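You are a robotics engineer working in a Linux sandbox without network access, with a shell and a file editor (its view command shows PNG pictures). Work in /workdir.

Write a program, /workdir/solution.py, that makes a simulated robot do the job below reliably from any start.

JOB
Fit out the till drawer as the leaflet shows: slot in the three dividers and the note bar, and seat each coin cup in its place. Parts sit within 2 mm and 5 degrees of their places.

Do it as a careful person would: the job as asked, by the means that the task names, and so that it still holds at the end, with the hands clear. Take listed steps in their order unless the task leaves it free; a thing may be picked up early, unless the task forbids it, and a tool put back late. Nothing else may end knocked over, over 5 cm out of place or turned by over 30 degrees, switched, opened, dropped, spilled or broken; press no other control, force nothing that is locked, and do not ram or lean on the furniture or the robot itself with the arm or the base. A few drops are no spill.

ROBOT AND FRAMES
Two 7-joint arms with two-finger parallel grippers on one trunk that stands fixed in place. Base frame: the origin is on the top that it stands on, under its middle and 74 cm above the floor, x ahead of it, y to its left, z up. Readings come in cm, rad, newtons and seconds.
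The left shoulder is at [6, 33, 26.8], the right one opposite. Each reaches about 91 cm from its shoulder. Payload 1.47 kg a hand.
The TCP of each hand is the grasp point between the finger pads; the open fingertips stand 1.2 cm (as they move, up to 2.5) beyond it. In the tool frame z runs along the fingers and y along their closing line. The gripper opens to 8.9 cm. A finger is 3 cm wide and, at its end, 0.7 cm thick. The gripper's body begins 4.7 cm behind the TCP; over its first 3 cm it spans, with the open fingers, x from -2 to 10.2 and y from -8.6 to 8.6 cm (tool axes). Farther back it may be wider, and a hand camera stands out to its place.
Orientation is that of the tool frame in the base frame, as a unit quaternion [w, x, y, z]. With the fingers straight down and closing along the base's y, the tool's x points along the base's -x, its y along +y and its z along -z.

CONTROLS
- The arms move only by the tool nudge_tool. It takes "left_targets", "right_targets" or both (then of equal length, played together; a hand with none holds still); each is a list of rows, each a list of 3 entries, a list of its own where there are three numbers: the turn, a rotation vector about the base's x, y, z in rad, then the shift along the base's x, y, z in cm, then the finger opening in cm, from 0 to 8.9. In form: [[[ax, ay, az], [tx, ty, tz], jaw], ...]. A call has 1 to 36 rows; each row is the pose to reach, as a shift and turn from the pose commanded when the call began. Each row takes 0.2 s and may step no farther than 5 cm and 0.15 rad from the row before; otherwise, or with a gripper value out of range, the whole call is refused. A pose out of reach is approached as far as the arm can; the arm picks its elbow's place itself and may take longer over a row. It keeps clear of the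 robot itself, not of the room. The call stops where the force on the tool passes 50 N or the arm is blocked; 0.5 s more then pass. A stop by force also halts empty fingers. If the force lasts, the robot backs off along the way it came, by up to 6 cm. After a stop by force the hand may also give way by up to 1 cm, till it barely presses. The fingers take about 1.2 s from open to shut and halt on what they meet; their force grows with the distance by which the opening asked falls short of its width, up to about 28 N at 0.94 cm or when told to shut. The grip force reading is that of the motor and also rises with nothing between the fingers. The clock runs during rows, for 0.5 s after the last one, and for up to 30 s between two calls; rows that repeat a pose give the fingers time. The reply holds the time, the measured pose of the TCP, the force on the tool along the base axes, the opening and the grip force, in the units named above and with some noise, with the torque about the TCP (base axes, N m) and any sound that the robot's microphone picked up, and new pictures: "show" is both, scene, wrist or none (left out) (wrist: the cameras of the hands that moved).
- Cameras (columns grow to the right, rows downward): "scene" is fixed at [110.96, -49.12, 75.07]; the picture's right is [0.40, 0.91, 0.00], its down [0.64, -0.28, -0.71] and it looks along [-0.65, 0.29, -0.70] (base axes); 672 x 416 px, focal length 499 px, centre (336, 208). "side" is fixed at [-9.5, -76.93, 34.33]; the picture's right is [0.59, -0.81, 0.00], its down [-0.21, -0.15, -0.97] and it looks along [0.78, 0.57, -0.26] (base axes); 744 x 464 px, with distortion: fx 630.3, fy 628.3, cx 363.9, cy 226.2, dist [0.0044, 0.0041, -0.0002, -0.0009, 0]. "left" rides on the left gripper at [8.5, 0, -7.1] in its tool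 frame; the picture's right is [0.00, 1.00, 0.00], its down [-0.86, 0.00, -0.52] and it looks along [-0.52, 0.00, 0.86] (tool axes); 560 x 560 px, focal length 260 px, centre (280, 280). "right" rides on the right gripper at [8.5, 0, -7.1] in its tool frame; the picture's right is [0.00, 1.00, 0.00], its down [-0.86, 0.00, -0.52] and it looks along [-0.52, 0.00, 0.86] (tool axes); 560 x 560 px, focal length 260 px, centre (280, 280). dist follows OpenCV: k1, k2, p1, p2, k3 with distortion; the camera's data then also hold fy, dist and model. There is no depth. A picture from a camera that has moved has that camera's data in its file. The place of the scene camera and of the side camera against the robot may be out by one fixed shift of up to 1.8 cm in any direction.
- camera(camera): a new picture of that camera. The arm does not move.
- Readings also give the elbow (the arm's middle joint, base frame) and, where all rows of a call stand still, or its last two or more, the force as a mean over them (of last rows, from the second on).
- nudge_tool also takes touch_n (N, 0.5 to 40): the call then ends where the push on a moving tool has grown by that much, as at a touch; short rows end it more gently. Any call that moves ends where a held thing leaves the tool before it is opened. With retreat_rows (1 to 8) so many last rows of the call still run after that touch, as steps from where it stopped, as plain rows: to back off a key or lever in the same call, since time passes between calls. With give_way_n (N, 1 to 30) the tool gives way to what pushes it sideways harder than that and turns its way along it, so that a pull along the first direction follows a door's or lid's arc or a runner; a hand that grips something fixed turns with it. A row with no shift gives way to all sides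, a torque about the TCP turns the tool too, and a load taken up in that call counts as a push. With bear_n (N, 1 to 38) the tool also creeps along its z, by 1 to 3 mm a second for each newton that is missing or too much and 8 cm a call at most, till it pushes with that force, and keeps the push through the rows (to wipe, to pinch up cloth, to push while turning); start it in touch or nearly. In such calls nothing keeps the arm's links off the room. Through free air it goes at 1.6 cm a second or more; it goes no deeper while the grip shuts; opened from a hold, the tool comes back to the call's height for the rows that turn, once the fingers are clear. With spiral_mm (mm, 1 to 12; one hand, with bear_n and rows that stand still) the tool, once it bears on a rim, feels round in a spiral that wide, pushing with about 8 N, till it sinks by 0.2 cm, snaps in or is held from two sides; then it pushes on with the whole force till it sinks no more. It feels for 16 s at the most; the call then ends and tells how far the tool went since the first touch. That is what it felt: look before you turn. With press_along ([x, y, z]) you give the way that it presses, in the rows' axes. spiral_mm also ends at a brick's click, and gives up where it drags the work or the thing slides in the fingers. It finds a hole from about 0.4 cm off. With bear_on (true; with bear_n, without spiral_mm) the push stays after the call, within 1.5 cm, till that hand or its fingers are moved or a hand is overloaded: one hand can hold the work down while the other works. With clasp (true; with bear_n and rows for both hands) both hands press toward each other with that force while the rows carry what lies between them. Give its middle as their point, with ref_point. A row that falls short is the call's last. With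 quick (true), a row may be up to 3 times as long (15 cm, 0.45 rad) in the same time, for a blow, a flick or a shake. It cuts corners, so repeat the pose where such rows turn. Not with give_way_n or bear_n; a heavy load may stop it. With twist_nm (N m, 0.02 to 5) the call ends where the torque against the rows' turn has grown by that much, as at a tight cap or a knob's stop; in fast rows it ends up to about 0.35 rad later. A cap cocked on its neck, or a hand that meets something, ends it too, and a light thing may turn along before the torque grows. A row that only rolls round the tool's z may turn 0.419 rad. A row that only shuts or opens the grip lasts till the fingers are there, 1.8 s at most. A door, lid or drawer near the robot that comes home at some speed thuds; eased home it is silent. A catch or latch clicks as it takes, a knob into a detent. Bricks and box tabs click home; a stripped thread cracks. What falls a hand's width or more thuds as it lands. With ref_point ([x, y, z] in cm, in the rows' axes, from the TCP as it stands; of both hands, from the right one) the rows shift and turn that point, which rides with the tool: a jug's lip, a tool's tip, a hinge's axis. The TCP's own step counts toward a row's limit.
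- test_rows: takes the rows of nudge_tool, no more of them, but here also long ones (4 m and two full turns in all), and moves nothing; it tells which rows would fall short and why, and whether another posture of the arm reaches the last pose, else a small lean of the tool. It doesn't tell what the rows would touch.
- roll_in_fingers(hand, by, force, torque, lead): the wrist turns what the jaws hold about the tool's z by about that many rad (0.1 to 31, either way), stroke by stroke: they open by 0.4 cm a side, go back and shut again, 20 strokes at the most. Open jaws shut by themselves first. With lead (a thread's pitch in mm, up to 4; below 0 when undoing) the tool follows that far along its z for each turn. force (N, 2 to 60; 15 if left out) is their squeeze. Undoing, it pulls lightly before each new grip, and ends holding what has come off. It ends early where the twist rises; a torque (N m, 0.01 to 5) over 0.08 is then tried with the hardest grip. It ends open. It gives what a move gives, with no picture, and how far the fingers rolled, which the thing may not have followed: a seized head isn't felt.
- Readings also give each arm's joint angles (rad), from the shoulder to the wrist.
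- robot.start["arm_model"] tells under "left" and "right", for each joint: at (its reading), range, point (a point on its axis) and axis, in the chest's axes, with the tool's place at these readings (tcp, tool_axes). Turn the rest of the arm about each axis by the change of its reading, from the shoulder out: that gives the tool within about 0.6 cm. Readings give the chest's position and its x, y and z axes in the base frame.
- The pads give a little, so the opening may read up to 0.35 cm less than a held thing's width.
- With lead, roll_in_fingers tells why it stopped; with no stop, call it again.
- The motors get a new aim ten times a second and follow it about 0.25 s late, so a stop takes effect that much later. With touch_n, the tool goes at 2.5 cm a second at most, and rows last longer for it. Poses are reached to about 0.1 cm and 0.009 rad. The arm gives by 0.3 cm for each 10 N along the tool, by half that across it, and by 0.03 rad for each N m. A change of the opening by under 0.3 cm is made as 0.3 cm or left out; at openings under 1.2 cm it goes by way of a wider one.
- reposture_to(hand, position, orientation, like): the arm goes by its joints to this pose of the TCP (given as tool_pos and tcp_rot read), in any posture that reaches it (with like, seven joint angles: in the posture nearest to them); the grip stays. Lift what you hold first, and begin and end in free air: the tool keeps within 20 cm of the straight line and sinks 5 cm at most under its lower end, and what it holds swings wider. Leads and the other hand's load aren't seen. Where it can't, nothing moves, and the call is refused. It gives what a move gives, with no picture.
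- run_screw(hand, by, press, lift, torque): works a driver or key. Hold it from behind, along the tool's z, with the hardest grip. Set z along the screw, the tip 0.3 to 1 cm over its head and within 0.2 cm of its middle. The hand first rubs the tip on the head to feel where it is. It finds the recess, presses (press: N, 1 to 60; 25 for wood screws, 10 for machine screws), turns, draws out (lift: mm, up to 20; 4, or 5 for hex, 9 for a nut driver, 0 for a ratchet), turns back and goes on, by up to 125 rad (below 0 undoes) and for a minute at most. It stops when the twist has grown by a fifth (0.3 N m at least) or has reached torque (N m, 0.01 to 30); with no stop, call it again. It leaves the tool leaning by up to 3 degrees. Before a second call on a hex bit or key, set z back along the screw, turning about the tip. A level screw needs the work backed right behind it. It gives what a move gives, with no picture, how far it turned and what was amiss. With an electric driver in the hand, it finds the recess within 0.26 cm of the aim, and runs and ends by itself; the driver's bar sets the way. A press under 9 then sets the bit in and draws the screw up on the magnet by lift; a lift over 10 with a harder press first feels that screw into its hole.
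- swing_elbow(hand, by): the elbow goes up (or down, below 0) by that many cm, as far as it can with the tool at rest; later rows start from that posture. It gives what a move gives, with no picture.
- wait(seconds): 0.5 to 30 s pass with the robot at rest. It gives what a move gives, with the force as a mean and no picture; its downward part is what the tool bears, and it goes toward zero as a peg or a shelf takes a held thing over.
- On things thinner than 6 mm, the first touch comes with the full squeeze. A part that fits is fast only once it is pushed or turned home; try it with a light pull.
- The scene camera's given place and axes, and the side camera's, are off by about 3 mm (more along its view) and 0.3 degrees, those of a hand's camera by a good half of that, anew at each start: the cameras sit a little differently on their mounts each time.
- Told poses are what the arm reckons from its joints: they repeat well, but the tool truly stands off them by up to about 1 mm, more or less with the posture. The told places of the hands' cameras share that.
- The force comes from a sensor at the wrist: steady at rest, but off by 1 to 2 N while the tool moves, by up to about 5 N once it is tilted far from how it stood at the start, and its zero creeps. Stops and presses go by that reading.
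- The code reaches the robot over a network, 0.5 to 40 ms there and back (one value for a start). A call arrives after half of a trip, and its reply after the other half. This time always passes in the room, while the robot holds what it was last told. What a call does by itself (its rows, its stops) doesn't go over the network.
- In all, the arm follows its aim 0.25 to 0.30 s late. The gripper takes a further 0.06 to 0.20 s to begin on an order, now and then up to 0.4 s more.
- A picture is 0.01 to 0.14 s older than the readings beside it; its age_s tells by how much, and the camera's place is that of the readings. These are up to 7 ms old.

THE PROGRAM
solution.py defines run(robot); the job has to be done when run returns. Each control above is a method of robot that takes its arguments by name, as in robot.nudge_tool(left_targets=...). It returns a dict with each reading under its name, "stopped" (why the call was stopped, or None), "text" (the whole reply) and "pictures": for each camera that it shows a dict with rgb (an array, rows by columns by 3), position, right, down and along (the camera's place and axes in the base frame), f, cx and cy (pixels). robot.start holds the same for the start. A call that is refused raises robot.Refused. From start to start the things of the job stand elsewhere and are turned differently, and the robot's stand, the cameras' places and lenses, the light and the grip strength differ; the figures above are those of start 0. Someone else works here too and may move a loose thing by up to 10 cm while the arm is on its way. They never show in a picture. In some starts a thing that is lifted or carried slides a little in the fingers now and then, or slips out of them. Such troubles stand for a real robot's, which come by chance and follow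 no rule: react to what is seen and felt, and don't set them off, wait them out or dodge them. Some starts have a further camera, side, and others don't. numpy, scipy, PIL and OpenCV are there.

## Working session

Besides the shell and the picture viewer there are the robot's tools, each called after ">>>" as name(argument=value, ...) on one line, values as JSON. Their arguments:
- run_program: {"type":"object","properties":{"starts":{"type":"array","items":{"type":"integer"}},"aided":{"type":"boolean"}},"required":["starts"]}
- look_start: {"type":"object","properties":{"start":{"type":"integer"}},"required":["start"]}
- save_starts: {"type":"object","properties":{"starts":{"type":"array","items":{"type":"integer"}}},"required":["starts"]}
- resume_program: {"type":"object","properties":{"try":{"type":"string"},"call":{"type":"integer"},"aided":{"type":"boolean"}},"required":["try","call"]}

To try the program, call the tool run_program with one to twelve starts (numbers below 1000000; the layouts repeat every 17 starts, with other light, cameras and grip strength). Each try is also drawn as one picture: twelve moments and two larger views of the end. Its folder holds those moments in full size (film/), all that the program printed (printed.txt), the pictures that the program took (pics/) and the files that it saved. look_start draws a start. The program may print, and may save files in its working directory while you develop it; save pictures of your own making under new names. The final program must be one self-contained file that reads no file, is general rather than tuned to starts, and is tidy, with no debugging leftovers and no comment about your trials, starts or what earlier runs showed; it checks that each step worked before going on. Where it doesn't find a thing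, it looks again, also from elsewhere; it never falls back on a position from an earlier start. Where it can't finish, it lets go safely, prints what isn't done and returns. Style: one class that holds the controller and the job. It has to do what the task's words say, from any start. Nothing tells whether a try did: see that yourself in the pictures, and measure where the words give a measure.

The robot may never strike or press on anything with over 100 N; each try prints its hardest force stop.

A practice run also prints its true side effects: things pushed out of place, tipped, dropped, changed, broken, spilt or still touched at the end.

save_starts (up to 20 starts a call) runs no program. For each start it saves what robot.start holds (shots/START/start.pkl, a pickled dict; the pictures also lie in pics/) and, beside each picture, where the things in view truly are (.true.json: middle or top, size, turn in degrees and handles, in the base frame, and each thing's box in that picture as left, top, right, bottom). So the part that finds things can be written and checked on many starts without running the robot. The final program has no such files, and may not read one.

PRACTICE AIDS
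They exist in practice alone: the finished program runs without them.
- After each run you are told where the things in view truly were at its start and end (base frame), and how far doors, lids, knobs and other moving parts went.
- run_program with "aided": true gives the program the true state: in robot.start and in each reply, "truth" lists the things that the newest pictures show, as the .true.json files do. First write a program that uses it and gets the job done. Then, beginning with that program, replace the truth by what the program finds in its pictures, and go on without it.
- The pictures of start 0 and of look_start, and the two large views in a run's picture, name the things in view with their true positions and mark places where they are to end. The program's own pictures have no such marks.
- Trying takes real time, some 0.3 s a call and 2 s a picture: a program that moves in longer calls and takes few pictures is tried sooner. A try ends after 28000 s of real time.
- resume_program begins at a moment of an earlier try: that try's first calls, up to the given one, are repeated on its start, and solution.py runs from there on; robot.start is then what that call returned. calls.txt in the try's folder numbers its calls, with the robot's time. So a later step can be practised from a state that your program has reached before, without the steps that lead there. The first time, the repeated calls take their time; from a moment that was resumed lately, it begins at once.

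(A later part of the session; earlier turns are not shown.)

```bash
cd /workdir; ls; wc -l src/*.py; cat build.sh
```

```text
base.py
build.sh
data
dc.py
dd.py
dev_drop.py
drawers.pkl
ed.py
lg.sh
ls_truth.py
mont.py
pics
rs.sh
runs
shots
solution.py
src
src_ctx4a
src_ctx5a
src_ctx6a
start0
sv.py
t1.py
t10.py
t11.py
t12.py
t13.py
t14.py
t2.py
t3.py
t4.py
t5.py
t6.py
t7.py
t8.py
t9.py
tl.py
v
v1.py
v2.py
   475 src/a_geometry.py
   214 src/b_vision.py
   213 src/c_search.py
   197 src/d_motion.py
   252 src/e_look.py
   421 src/f_job.py
   117 src/z_dev.py
  1889 total
#!/bin/sh
# build.sh [final]
cd /workdir
if [ "$1" = final ]; then cat src/[a-y]_*.py > solution.py; else cat src/[a-z]_*.py > solution.py; fi
python -c "import ast;ast.parse(open('solution.py').read())" && wc -l solution.py
```

```bash
cd /workdir; cat src/a_geometry.py src/b_vision.py
```

```text
"""Fit out the till drawer in the leaflet's order: coin divider, two note dividers, note bar, three coin cups.

Every thing has a model of edges and boxes, and its pose is found by fitting the edges to the pictures
of the hand cameras. The right hand takes each part, lines it up over its place by sight and lowers it
by feel. The left hand lends a second view, and turns a slat (a divider or the bar) that has fallen over.
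A cup that can't be seated from the first grip is set down on the empty rack and taken anew.
Lengths are in cm, angles in rad, and poses are 4 x 4 matrices in the base frame.
"""
from collections import Counter
from copy import copy
from itertools import islice, product
from types import SimpleNamespace

import cv2
import numpy as np
from scipy.optimize import least_squares
from scipy.spatial import cKDTree
from scipy.spatial.transform import Rotation

# The drawer's frame: origin on the table under its middle, x to the right, y away from the knob.
OUTER_X, OUTER_Y, INNER_X, INNER_Y = 12.27, 11.97, 11.4, 11.1
RIM_Z, FLOOR_Z, FITTED_TOP = 5.6, 0.6, 6.1
GROOVE_DEPTH, PLAY = 0.4, 0.05
NOTE_X, COIN_Y, BAR_Y, CUP_Y = 3.9, -5.2, 4.0, -8.3
CUP_X = {"red": -7.8, "yellow": 0.0, "blue": 7.8}

# A part's frame: origin under its middle, z up, and y the line along which the jaws close on it.
DIVIDER_HEIGHT, DIVIDER_HALF, NOTCH_DEPTH = 4.5, 0.3, 0.8
BAR_HEIGHT, BAR_HALF = 1.8, 0.6
CUP_HALF_X, CUP_HALF_Y, CUP_RIM, CUP_WALL, CUP_TAPER = 2.72, 3.52, 3.4, 0.27, 0.08
TAB_TOP, TAB_HALF = 4.8, 0.235
BOARD_TOP = 1.2

# The rack's frame: origin on the table under its middle, y along its slots, x toward the bar's rests.
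RACK_HALF_X, RACK_HALF_Y, RACK_TOP = 9.25, 13.25, 1.8
SLOT_X, SLOT_FLOOR, REST_X, REST_TOP = (-6.52, -2.21, 2.1), 0.6, 6.5, 2.6

# Each cup's hue, its tolerance at full saturation and the least saturation, once birch has its own tint.
CUP_HUES = {"red": (0, 20, 0.4), "yellow": (50, 21, 0.46), "blue": (224, 32, 0.34)}
BIRCH_TINT = np.array([1.08, 1.0, 0.87])

# The hand, in the tool frame.
CAMERA_IN_TOOL = np.array([8.5, 0.0, -7.0])
JAW_OPEN = 8.9
PAD_IN_TOOL, FLANGE_IN_TOOL, FINGER_HALF = 1.2, -24.7, 1.65
# How far behind a part the fingertips come down to push it.
PUSH_GAP = 0.7
# Where a slat changes hands.
HANDOVER = (38, -17, 21)
# Where each hand rests: its position, its heading, and about the joint angles that suit its work.
RESTS = {"right": ((48, -25, 28), np.pi, [0, 0, 0, 1.7, 0, 1.4, 0]),
         "left": ((34, 12, 36), 0, [0.45, -0.43, 0.15, 2.08, 0.07, 1.5, -2.56])}
# How far a held part may be off its known pose in the fingers: shifts and turns in its own axes.
FIRM_GRIP = (0.08, 0.05, 0.08, 0.003, 0.006, 0.004)
# How far the drawer may be off where it was last seen, likewise.
DRAWER_PLAY = (0.2, 0.2, 0.1, 0.002, 0.002, 0.01)
# Spots to look at, which between them cover the right hand's part of the table.
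LOOKOUTS = [(28, -21), (53, -19), (77, -22), (40, -31), (40, -9), (65, -31), (65, -9), (20, -9), (84, -10), (84, -31)]
# The corners of the part of the table on which a thing may come to lie.
WORK_AREA = np.array([(10, -44), (95, 10)])
# The shares of a part's edges that the pictures bear out at a fair match and at a very good one.
FAIR_MATCH, SURE_MATCH = 0.8, 0.87
# The job is given up after so many steps, or when the same trouble has come so many times.
MOST_STEPS, MOST_REPEATS = 130, 6
UP = np.array([0.0, 0.0, 1.0])


# ---------------------------------------------------------------------------------------- poses

def make_pose(shift=(0, 0, 0), turn=(0, 0, 0)):
    pose = np.eye(4)
    pose[:3, :3] = Rotation.from_rotvec(turn).as_matrix()
    pose[:3, 3] = shift
    return pose


def inverse(pose):
    result = np.eye(4)
    result[:3, :3] = pose[:3, :3].T
    result[:3, 3] = -pose[:3, 3] @ pose[:3, :3]
    return result


def transform(pose, points):
    return np.asarray(points, float) @ pose[:3, :3].T + pose[:3, 3]


def moved(pose, shift=(0, 0, 0), turn=(0, 0, 0)):
    """The pose shifted, and turned about its own origin, in base axes."""
    result = make_pose(turn=turn) @ pose
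    result[:3, 3] = pose[:3, 3] + shift
    return result


def turned(pose, point, turn):
    """The pose turned about a point, in base axes."""
    return make_pose(point, turn) @ make_pose(-np.asarray(point, float)) @ pose


def backed(pose, distance):
    """A tool's pose drawn back along its fingers."""
    return pose @ make_pose((0, 0, -distance))


def difference(goal, start):
    """The shift and the turn, in base axes, that lead from start to goal."""
    turn = Rotation.from_matrix(goal[:3, :3] @ start[:3, :3].T).as_rotvec()
    return goal[:3, 3] - start[:3, 3], turn


def offset(pose, reference):
    """Shift and turn of a pose in the reference's own axes, as six numbers."""
    return np.concatenate(difference(inverse(reference) @ pose, np.eye(4)))


def unit(vectors):
    return vectors / np.maximum(np.linalg.norm(vectors, axis=-1, keepdims=True), 1e-9)


def wrap(angle):
    return (angle + np.pi) % (2 * np.pi) - np.pi


def heading(vector):
    return np.arctan2(vector[1], vector[0])


def direction(yaw):
    return np.array([np.cos(yaw), np.sin(yaw), 0.0])


def hand_pose(position, yaw, lean=0.0):
    """Fingers down, the camera looking along the heading yaw, the fingertips leaning that way."""
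    return make_pose(position, (0, 0, yaw)) @ make_pose(turn=(0, np.pi - lean, 0))


def viewing_pose(camera_position, yaw, lean=0.0):
    """The like of hand_pose, with the camera at the given position."""
    return hand_pose(camera_position, yaw, lean) @ make_pose(-CAMERA_IN_TOOL)


# --------------------------------------------------------------------------------------- shapes

def outline(points):
    return list(zip(points, points[1:] + points[:1]))


def rectangle(half_x, half_y, z):
    return [(-half_x, -half_y, z), (half_x, -half_y, z), (half_x, half_y, z), (-half_x, half_y, z)]


def prism_edges(profile, half):
    """Edges of an outline in x and z that is drawn out along y."""
    near, far = ([(x, y, z) for x, z in profile] for y in (-half, half))
    return outline(near) + outline(far) + list(zip(near, far))


def wall_boxes(outer_x, outer_y, inner_x, inner_y, floor, rim):
    """The floor and the four walls of an open box."""
    boxes = [((-outer_x, -outer_y, 0), (outer_x, outer_y, floor))]
    for side in (-1, 1):
        boxes.append(((side * inner_x, -outer_y, 0), (side * outer_x, outer_y, rim)))
        boxes.append(((-outer_x, side * inner_y, 0), (outer_x, side * outer_y, rim)))
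    return boxes


def box_corners(boxes):
    return boxes[:, list(product((0, 1), repeat=3)), (0, 1, 2)].reshape(-1, 3)


def make_shape(edges, boxes):
    """A shape has edges to be seen by, boxes that hide what lies behind, and dots for the hand to keep off."""
    boxes = np.sort(np.array(boxes, float), axis=1)
    low, high = boxes[:, 0].min(0), boxes[:, 1].max(0)
    dots = [np.linspace(a, b, 2 + int(np.linalg.norm(np.subtract(b, a)) / 0.7)) for a, b in edges]
    return SimpleNamespace(edges=np.array(edges, float), boxes=boxes, dots=np.concatenate([*dots, box_corners(boxes)]),
                           high=high, middle=(low + high) / 2, half=(high - low) / 2,
                           corners=box_corners(np.array([(low, high)])))


def slat_shape(length, half, height, cuts=(), veneer=0.0):
    """A slat with cuts (x, half width, lower and upper end of the wood left), ordered along x.

    A dark veneer makes the light top look narrower than the slat.
    """
    spans, x = [], -length / 2
    for middle, width, low, high in cuts:
        spans += [(x, middle - width, 0, height), (middle - width, middle + width, low, high)]
        x = middle + width
    spans.append((x, length / 2, 0, height))
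    profile = [(x, low) for a, b, low, _ in spans for x in (a, b)]
    profile += [(x, high) for a, b, _, high in spans[::-1] for x in (b, a)]
    profile = [point for point in profile if profile.count(point) == 1]
    edges = np.array(prism_edges(profile, half))
    edges[np.all(edges[..., 2] == height, axis=1)] *= (1, 1 - veneer / half, 1)
    return make_shape(edges, [((a, -half, low), (b, half, high)) for a, b, low, high in spans])


def drawer_shape():
    """An open box with a knob, and with grooves in its walls."""
    narrow, wide = DIVIDER_HALF + PLAY, BAR_HALF + PLAY
    edges = outline(rectangle(OUTER_X, OUTER_Y, RIM_Z))
    edges += list(zip(rectangle(OUTER_X, OUTER_Y, FLOOR_Z), rectangle(OUTER_X, OUTER_Y, RIM_Z)))
    boxes = wall_boxes(OUTER_X, OUTER_Y, INNER_X + GROOVE_DEPTH, INNER_Y + GROOVE_DEPTH, FLOOR_Z, RIM_Z)
    boxes.append(((-1.1, -OUTER_Y - 2, 1.7), (1.1, -OUTER_Y, 3.9)))
    walls = (([0, 1, 2], INNER_X, INNER_Y, ((-NOTE_X, narrow), (NOTE_X, narrow))),
             ([1, 0, 2], INNER_Y, INNER_X, ((COIN_Y, narrow), (BAR_Y, wide))))
    for (axes, end, distance, grooves), side in product(walls, (-1, 1)):
        face, back = side * distance, side * (distance + GROOVE_DEPTH)
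        lips = [middle + way * width for middle, width in grooves for way in (-1, 1)]
        lands = list(zip([-end] + lips[1::2], lips[::2] + [end]))
        lines = [((a, face, RIM_Z), (b, face, RIM_Z)) for a, b in lands]
        lines += [((a, back, RIM_Z), (b, back, RIM_Z)) for a, b in zip(lips[::2], lips[1::2])]
        lines += [((a, face, RIM_Z), (a, back, RIM_Z)) for a in lips]
        lines += [((a, face, RIM_Z), (a, face, FLOOR_Z + 0.5)) for a in lips]
        edges += list(np.array(lines)[..., axes])
        boxes += list(np.array([((a, face, 0), (b, back, RIM_Z)) for a, b in lands])[..., axes])
    return make_shape(edges, boxes)


def rack_shape():
    """Only the edges of tops count, as the dark sides may not stand out from the table."""
    half_width, half_length = 0.33, 11.95
    edges = outline(rectangle(RACK_HALF_X, RACK_HALF_Y, RACK_TOP))
    boxes = wall_boxes(RACK_HALF_X, RACK_HALF_Y, -SLOT_X[0] + half_width, half_length, SLOT_FLOOR, RACK_TOP)
    for x, next_x in zip(SLOT_X, (*SLOT_X[1:], RACK_HALF_X)):
        edges += list(np.add(outline(rectangle(half_width, half_length, RACK_TOP)), (x, 0, 0)))
        boxes.append(((x + half_width, -RACK_HALF_Y, 0), (next_x - half_width, RACK_HALF_Y, RACK_TOP)))
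    for y in (-7, 7):
        edges += list(np.add(outline(rectangle(1.5, 0.5, REST_TOP)), (REST_X, y, 0)))
        boxes.append(((REST_X - 1.5, y - 0.5, RACK_TOP), (REST_X + 1.5, y + 0.5, REST_TOP)))
    return make_shape(edges, boxes)


def cup_shape():
    """A slightly tapered box, with a tab across its middle that stands above the rim."""
    inner_x, inner_y, shoulder = CUP_HALF_X - CUP_WALL, CUP_HALF_Y - CUP_WALL, CUP_RIM - 0.08
    tab = [(-inner_x, 0.1), (-inner_x, shoulder), (-1.6, shoulder), (-1.2, TAB_TOP)]
    tab += [(-x, z) for x, z in tab[::-1]]
    edges = [(a, b) for a, b in prism_edges(tab, TAB_HALF) if min(abs(a[0]), abs(b[0])) < inner_x]
    edges += outline(rectangle(CUP_HALF_X, CUP_HALF_Y, CUP_RIM)) + outline(rectangle(inner_x, inner_y, CUP_RIM))
    foot = rectangle(CUP_HALF_X - CUP_TAPER, CUP_HALF_Y - CUP_TAPER, 0)
    edges += outline(foot) + list(zip(foot, rectangle(CUP_HALF_X - 0.04, CUP_HALF_Y - 0.04, CUP_RIM)))
    boxes = wall_boxes(CUP_HALF_X - CUP_TAPER, CUP_HALF_Y - CUP_TAPER, inner_x, inner_y, CUP_WALL, CUP_RIM)
    boxes += [((-inner_x, -TAB_HALF, 0), (inner_x, TAB_HALF, shoulder)),
              ((-1.2, -TAB_HALF, 0), (1.2, TAB_HALF, TAB_TOP))]
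    return make_shape(edges, boxes)


def fingertip_reach(jaw):
    """How far the fingertips stand beyond the TCP at this opening."""
    return np.interp(jaw, (0, 2.5, 5, 7, JAW_OPEN), (2.4, 2.45, 2.25, 1.85, 1.2))


def gripper_boxes(jaw):
    """The hand as boxes in the tool frame; the camera is the last of them."""
    tip, boxes = fingertip_reach(jaw), []
    for side in (-1, 1):
        pad = side * jaw / 2
        for half, thick, upper, lower in ((FINGER_HALF, 0.75, tip - 1.7, tip), (FINGER_HALF, 1.3, tip - 4.0, tip - 1.7),
                                          (2.0, 2.2, tip - 5.2, tip - 4.0), (2.0, 4.6, -7.0, tip - 5.2)):
            boxes.append(((-half, pad, upper), (half, pad + side * thick, lower)))
    boxes += [((-4.0, -6.0, -25.0), (4.0, 6.0, -5.0)), ((4.0, -2.5, -12.0), (10.2, 2.5, -4.7))]
    return np.sort(np.array(boxes), axis=1)


DRAWER = drawer_shape()
RACK = rack_shape()
CUP = cup_shape()
COIN_DIVIDER = slat_shape(23.5, DIVIDER_HALF, DIVIDER_HEIGHT,
                          [(x, DIVIDER_HALF + PLAY, 0, DIVIDER_HEIGHT / 2) for x in (-NOTE_X, NOTE_X)], 0.06)
NOTE_DIVIDER = slat_shape(22.9, DIVIDER_HALF, DIVIDER_HEIGHT,
                          [(COIN_Y, DIVIDER_HALF + PLAY, DIVIDER_HEIGHT / 2, DIVIDER_HEIGHT),
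                           (BAR_Y, BAR_HALF + PLAY, 0, DIVIDER_HEIGHT - NOTCH_DEPTH)])
NOTE_BAR = slat_shape(23.5, BAR_HALF, BAR_HEIGHT)


def make_part(name, shape, places=(), homes=(), colour=None):
    """A thing of the job. places are its right poses in the drawer, homes those that it may have in the rack.

    Its pose counts only while it is known. origin is where it was first seen, seat the place that it has been put in.
    """
    return SimpleNamespace(name=name, shape=shape, places=places, homes=homes, colour=colour,
                           pose=np.eye(4), known=False, origin=None, seat=None)


def make_parts():
    """The parts in the order of the leaflet. Their homes allow for a rack that is taken the wrong way round."""
    def either_way(position, yaw):
        return [make_pose(position, (yaw + turn) * UP) for turn in (0, np.pi)]

    slots = [pose for x in (*SLOT_X, REST_X) for pose in either_way((x, 0, SLOT_FLOOR), np.pi / 2)]
    rests = [make_pose((x, 0, REST_TOP), np.pi / 2 * UP) for x in (-REST_X, REST_X)]
    note_places = [make_pose((x, 0, FLOOR_Z), np.pi / 2 * UP) for x in (-NOTE_X, NOTE_X)]
    bar_places = either_way((0, BAR_Y, FLOOR_Z + DIVIDER_HEIGHT - NOTCH_DEPTH), 0)
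    return [make_part("coin divider", COIN_DIVIDER, either_way((0, COIN_Y, FLOOR_Z), 0), slots[::2]),
            make_part("first note divider", NOTE_DIVIDER, note_places, slots),
            make_part("second note divider", NOTE_DIVIDER, note_places, slots),
            make_part("note bar", NOTE_BAR, bar_places, rests),
            *(make_part(colour + " cup", CUP, either_way((x, CUP_Y, FLOOR_Z), np.pi / 2), colour=colour)
              for colour, x in CUP_X.items())]


def sighted(thing, pose):
    """Note that the thing has been seen at this pose."""
    thing.pose, thing.known = pose, True
    if thing.origin is None:
        thing.origin = pose[:3, 3]


def in_work_area(point, margin=0.0):
    return np.all((point[:2] > WORK_AREA[0] + margin) & (point[:2] < WORK_AREA[1] - margin))


def lookout_near(point):
    """The spot nearest to the point that lies within the span of the lookouts, so that the hand has room over it."""
    return tuple(point[:2].round().clip(np.min(LOOKOUTS, axis=0), np.max(LOOKOUTS, axis=0)))


def middle_of(thing):
    return transform(thing.pose, thing.shape.middle)
< truncated lines 322-403 >
... tool[:3, :3] = np.stack([np.cross(closing, fingers), closing, fingers], 1)
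            grasps.append(SimpleNamespace(tool=backed(tool, fingertip_reach(width)), width=width, opening=width + room,
                                          cost=cost + 0.1 * abs(x) + 4 * abs(lean) - room))
    return grasps


def end_grasps(shape, end):
    """The two ways to hold one end of a slat with the fingers along it."""
    width, pad = 2 * shape.high[1], (end * (shape.high[0] - 1.5), 0, shape.middle[2])
    return [grasp for grasp in pinches(1, [pad], width, [width + 3]) if end * grasp.tool[0, 2] < -0.999]


def offered(shape, end, roll):
    """The pose in which a slat changes hands: one end is raised toward the left arm, and it is rolled from upright."""
    pose = make_pose(HANDOVER, 1.9 * UP) @ make_pose(turn=(0, -0.6, 0)) @ make_pose(turn=(roll, 0, 0))
    return pose @ make_pose(turn=(end < 0) * np.pi * UP) @ make_pose(-shape.middle)


def gripped(grip, grasp):
    """The part's pose in the tool frame as the pads force it: it can only slide and turn between them."""
    slide = offset(inverse(grip), grasp.tool) * (1, 0, 1, 0, 1, 0)
    return inverse(grasp.tool @ make_pose(slide[:3], slide[3:]))


def lean_of(pose):
    """How far a tool's fingers point away from straight down."""
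    return np.arccos(np.clip(-pose[2, 2], -1, 1))


def hand_corners(pose, jaw):
    return transform(pose, box_corners(gripper_boxes(jaw)))


def hands_apart(pose, other):
    """The least distance between the middle lines of two hands and their cameras."""
    points = [(0, 0, z) for z in range(-35, 1, 5)] + [CAMERA_IN_TOOL]
    return cKDTree(transform(pose, points)).query(transform(other, points))[0].min()


def within(points, pose, boxes, margin):
    """Which of the points lie within the margin of one of the boxes at this pose."""
    local = transform(inverse(pose), points)[:, None]
    return np.all((local > boxes[:, 0] - margin) & (local < boxes[:, 1] + margin), axis=2).any(axis=1)


def buried(shape, pose, things):
    """The share of a shape's core that lies inside the things or under the table's top."""
    core = transform(pose, shape.middle + (shape.dots - shape.middle) * (0.95, 0.2, 0.6))
    return np.any([core[:, 2] < 0, *(within(core, t.pose, t.shape.boxes, 0) for t in things)], axis=0).mean()


def hovers(shape, pose, things):
    """Whether a shape at this pose is clearly off the things and the table."""
    dots = transform(moved(pose, -0.3 * UP), shape.dots)
    return dots[:, 2].min() > 0.3 and not any(within(dots, t.pose, t.shape.boxes, 0.3).any() for t in things)


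def rested(shape, pose, things):
    """The pose raised by the little that it may have been seen too low, till it lies on the things or the table."""
    for rise in np.arange(0, 0.31, 0.03):
        dots = transform(moved(pose, rise * UP), shape.dots)
        if dots[:, 2].min() > 0 and not any(within(dots, t.pose, t.shape.boxes, -0.01).any() for t in things):
            return moved(pose, rise * UP)
    return pose


def hand_clears(pose, jaw, things, floor=0.0, margin=0.12):
    """Whether the hand at this pose and opening is clear of the things and above the floor."""
    boxes, corners = gripper_boxes(jaw), hand_corners(pose, jaw)
    return corners[:, 2].min() > floor + margin and not any(
        within(corners, thing.pose, thing.shape.boxes, margin).any()
        or within(transform(thing.pose, thing.shape.dots), pose, boxes, margin).any() for thing in things)

# ------------------------------------------------------------------------------------- pictures

def make_view(picture, mount, hands, slack):
    """A picture with its camera.

    The camera truly stands at told @ mount.pose @ sway: the mount's error is shared by all the
    camera's pictures, and the sway is the arm's error in this one, of about the size of slack.
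    hands lists the (pose, boxes) of the grippers that may hide things.
    """
    told = make_pose(picture["position"])
    told[:3, :3] = Rotation.from_matrix(np.stack([picture[k] for k in ("right", "down", "along")], 1)).as_matrix()
    return SimpleNamespace(rgb=cv2.GaussianBlur(np.asarray(picture["rgb"], np.float32), (0, 0), 0.6),
                           focal=picture["f"], centre=np.array([picture["cx"], picture["cy"]]) - 0.5,
                           told=told, mount=mount, sway=np.eye(4), hands=hands, slack=slack)


def camera_pose(view):
    return view.told @ view.mount.pose @ view.sway


def project(view, points):
    local = transform(inverse(camera_pose(view)), points)
    return view.centre + view.focal * local[..., :2] / np.maximum(local[..., 2:], 1e-3)


def point_at_height(view, pixel, z):
    camera = camera_pose(view)
    ray = camera[:3, :3] @ np.append((pixel - view.centre) / view.focal, 1)
    return camera[:3, 3] + ray * (z - camera[2, 3]) / min(ray[2], -1e-3)


def sample(image, pixels):
    """The image's values at a grid (rows, columns, 2) of pixel positions."""
    pixels = np.clip(pixels, -1e4, 1e4).astype(np.float32)
    return cv2.remap(image, pixels, None, cv2.INTER_CUBIC, borderMode=cv2.BORDER_REPLICATE)


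def in_sight(view, points, solids):
    """Which points lie in the picture with none of the solids, (pose, boxes), in front of them."""
    pixels = project(view, points)
    seen = np.all((pixels > 3) & (pixels < np.array(view.rgb.shape[1::-1]) - 4), axis=1)
    eye = camera_pose(view)[:3, 3]
    for grow, group in ((0.1, view.hands), (-0.004, solids)):
        for pose, boxes in group:
            start = transform(inverse(pose), eye)
            rays = transform(inverse(pose), points[seen]) - start + 1e-9
            enter, leave = 0.0, 1.0
            for axis in range(3):
                a = (boxes[:, 0, axis] - grow - start[axis]) / rays[:, axis, None]
                b = (boxes[:, 1, axis] + grow - start[axis]) / rays[:, axis, None]
                enter, leave = np.maximum(enter, np.minimum(a, b)), np.minimum(leave, np.maximum(a, b))
            seen[seen] = ~np.any(enter < leave, axis=1)
    return seen


def solids_of(things):
    return [(thing.pose, thing.shape.boxes) for thing in things]


def edge_points(view, thing, others):
    """Points along the thing's edges that the view can show, a few pixels apart."""
    edges = thing.shape.edges
    ends = project(view, transform(thing.pose, edges))
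    lengths = np.linalg.norm(ends[:, 1] - ends[:, 0], axis=1)
    counts = np.minimum(np.ceil((lengths - 3) / 4), 120).astype(int).clip(0)
    edge = np.repeat(np.arange(len(edges)), counts)
    share = np.concatenate([(np.arange(n) + 1) / (n + 1) for n in counts])[:, None]
    along = edges[edge, 1] - edges[edge, 0]
    local = edges[edge, 0] + share * along
    world = transform(thing.pose, local)
    seen = in_sight(view, world, solids_of([thing, *(t for t in others if t is not thing)]))
    local, along, edge = local[seen], along[seen], edge[seen]
    pixels = project(view, transform(thing.pose, local))
    tangent = unit(project(view, transform(thing.pose, local + 0.01 * unit(along))) - pixels)
    normal = tangent[:, ::-1] * (1, -1)
    a, b = cKDTree(pixels).query_pairs(4.0, output_type="ndarray").T
    gap = np.abs(np.sum((pixels[a] - pixels[b]) * normal[a], axis=1))
    merged = (edge[a] != edge[b]) & (np.abs(np.sum(normal[a] * normal[b], axis=1)) > 0.9) & (gap < 2.8)
    crowded = np.zeros(len(pixels), bool)
    crowded[a[merged]] = crowded[b[merged]] = True
    return SimpleNamespace(local=local, pixels=pixels, tangent=tangent, normal=normal, edge=edge, crowded=crowded,
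                           weight=np.where(crowded, 0.3, 1.0) / np.sqrt(np.bincount(edge)[edge] + 4))


def edge_profiles(view, points, reach):
    """Steps along the points' normals, the contrast across them there, and where it peaks as an edge does."""
    steps = np.arange(-reach - 1, reach + 1.01, 0.5)
    line = points.pixels[:, None] + steps[:, None] * points.normal[:, None]
    before, middle, after = (sample(view.rgb, line + k * points.tangent[:, None]) for k in (-1, 0, 1))
    profile = (before + middle + after) / 3
    across = np.linalg.norm(profile[:, 2:] - profile[:, :-2], axis=2)
    askew = np.linalg.norm(after - before, axis=2)[:, 2:-2] / 2
    left, peak, right = across[:, :-2], across[:, 1:-1], across[:, 2:]
    noise = 3.0 + 0.02 * profile[:, 2:-2].mean(axis=2)
    valid = (peak >= left) & (peak > right) & (peak > noise) & (askew < 0.6 * peak)
    return steps[2:-2] + 0.25 * valid * (right - left) / np.maximum(2 * peak - left - right, 1e-6), peak * valid


def edge_misses(view, points, reach):
    """For each point: how far along its normal the picture's edge lies (nan if none), and its contrast."""
    steps, contrast = edge_profiles(view, points, reach)
    best = np.arange(len(steps)), np.argmax(np.sqrt(contrast) * np.exp(-(steps / reach) ** 2), axis=1)
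    return np.where(contrast[best] > 0, steps[best], np.nan), contrast[best]


def level_moves(span, swing):
    """The ways in which a thing slides and turns on the level, as shifts and turns."""
    return np.array([(span, 0, 0, 0, 0, 0), (0, span, 0, 0, 0, 0), (0, 0, 0, 0, 0, swing)], float)


def snap(views, thing, others, moves):
    """Move the thing, by up to each of three moves, to where the most of its edges meet those of the pictures."""
    middle = transform(thing.pose, thing.shape.middle)
    sizes = np.linalg.norm(moves * np.repeat([1, thing.shape.high[0] / 2], 3), axis=1)
    grid = np.array(list(product(*(np.linspace(-1, 1, 2 * min(int(size / 0.07), 12) + 3) for size in sizes))))
    score = -1e-3 * np.abs(grid).sum(axis=1)
    for view in views:
        points = edge_points(view, thing, others)
        if len(points.local):
            world = transform(thing.pose, points.local)
            ways = [0.01 * (move[:3] + np.cross(move[3:], world - middle)) for move in moves]
            slopes = [np.sum((project(view, world + way) - points.pixels) * points.normal, axis=1) for way in ways]
            steps = np.float32(grid) @ np.float32(slopes) * 100
            reach = np.ceil(np.abs(steps).max())
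            contrast = edge_profiles(view, points, reach)[1]
            merit = cv2.GaussianBlur(contrast / (contrast + 10), (9, 1), 2.0) * points.weight[:, None]
            score += merit[np.arange(len(merit)), np.int32(2 * (steps + reach) + 0.5)].sum(axis=1)
    best = grid[score.argmax()] @ moves
    thing.pose = moved(turned(thing.pose, middle, best[3:]), best[:3])


def fit(views, loose, others=(), reaches=(3, 3, 2, 1.5, 1.5), calibrate=False):
    """Move things until their edges lie on those in the pictures.

    loose lists (thing, spread): how far the thing may be off its present pose, as six numbers in
    its own axes. The others only hide edges. The views' sway is fitted along, and with calibrate
    also the mount of the first view's camera.
    """
    things = [thing for thing, _ in loose]
    unknowns = [(thing, "pose", thing.pose, spread) for thing, spread in loose]
    unknowns += [(view, "sway", np.eye(4), np.repeat([view.slack, view.slack / 40], 3)) for view in views]
    if calibrate:
        unknowns.append((views[0].mount, "pose", np.eye(4), np.repeat([0.2, 0.005], 3)))
    stiffness = 1 / np.concatenate([spread for *_, spread in unknowns]) ** 2
    for reach in reaches:
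        matrix = np.diag(stiffness)
        pull = -stiffness * np.concatenate([offset(getattr(o, name), prior) for o, name, prior, _ in unknowns])
        for (i, thing), (j, view) in product(enumerate(things), enumerate(views)):
            points = edge_points(view, thing, (*things, *others))
            if not len(points.local):
                continue
            miss, contrast = edge_misses(view, points, reach)
            relative = inverse(camera_pose(view)) @ thing.pose
            seen = transform(relative, points.local)
            slope = np.c_[points.normal, -np.sum(points.normal * seen[:, :2], axis=1) / seen[:, 2]]
            slope *= view.focal / seen[:, 2:]
            own = slope @ relative[:3, :3]
            rows = np.zeros((len(miss), len(unknowns), 6))
            rows[:, i] = np.c_[own, np.cross(points.local, own)]
            rows[:, len(things) + j] = -np.c_[slope, np.cross(seen, slope)]
            if calibrate and view.mount is views[0].mount:
                rows[:, -1] = rows[:, len(things) + j]
            rows = rows.reshape(len(miss), -1)
            weight = np.isfinite(miss) * np.where(points.crowded, 0.1, 1.0) * np.minimum(contrast / 20, 1)
            miss = np.nan_to_num(miss)
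            weight /= (1 + (miss / (0.4 * reach)) ** 2) ** 2
            weight /= 0.1 + (0.01 + (0.012 * view.focal / seen[:, 2]) ** 2) * np.bincount(points.edge)[points.edge]
            matrix += rows.T @ (rows * weight[:, None])
            pull += rows.T @ (weight * miss)
        for (owner, name, _, _), step in zip(unknowns, np.linalg.solve(matrix, pull).reshape(-1, 6)):
            setattr(owner, name, getattr(owner, name) @ make_pose(step[:3], step[3:]))


def agreement(views, thing, others=()):
    """The share of the thing's edges that the pictures bear out; short edges count nearly as long ones."""
    found = total = 0.0
    for view in views:
        points = edge_points(view, thing, others)
        if len(points.local):
            miss, _ = edge_misses(view, points, 1.5)
            found += points.weight[np.abs(miss) < np.where(points.crowded, 1.6, 0.9)].sum()
            total += points.weight.sum()
    return found / (total + 1.0)


def best_match(views, thing, others, poses, moves, spread):
    """Fit the thing from each of the poses. Gives the best agreement and the pose that has it."""
    others, best = [other for other in others if other is not thing], (0.0, thing.pose)
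    for pose in poses:
        trial, trial_views = copy(thing), [copy(view) for view in views]
        trial.pose = pose
        snap(trial_views, trial, others, moves)
        fit(trial_views, [(trial, spread)], others)
        best = max(best, (agreement(trial_views, trial, others), trial.pose), key=lambda match: match[0])
    return best


def track(views, thing, others, moves, spread):
    """Fit a thing that should be where it was. It is taken to have moved only if that fits clearly better."""
    kept = best_match(views, thing, others, [thing.pose], 0.15 * moves, spread)
    shifted = best_match(views, thing, others, [thing.pose], moves, np.multiply(spread, (3, 1, 3, 1, 3, 1)))
    return shifted if shifted[0] > kept[0] + 0.1 else kept


def register(view, thing, others):
    """Set the view's sway so that the picture's thing lies on the known one. Gives their agreement."""
    starts = [moved(thing.pose, rise * UP) for rise in (0, -0.35, 0.35)]
    rigid = copy(view)
    rigid.slack = 1e-3
    score, seen = best_match([rigid], thing, others, starts, level_moves(0.9, 0.02), np.repeat([0.3, 0.008], 3))
    view.sway = inverse(view.told @ view.mount.pose) @ thing.pose @ inverse(seen) @ camera_pose(view)
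    return score
```

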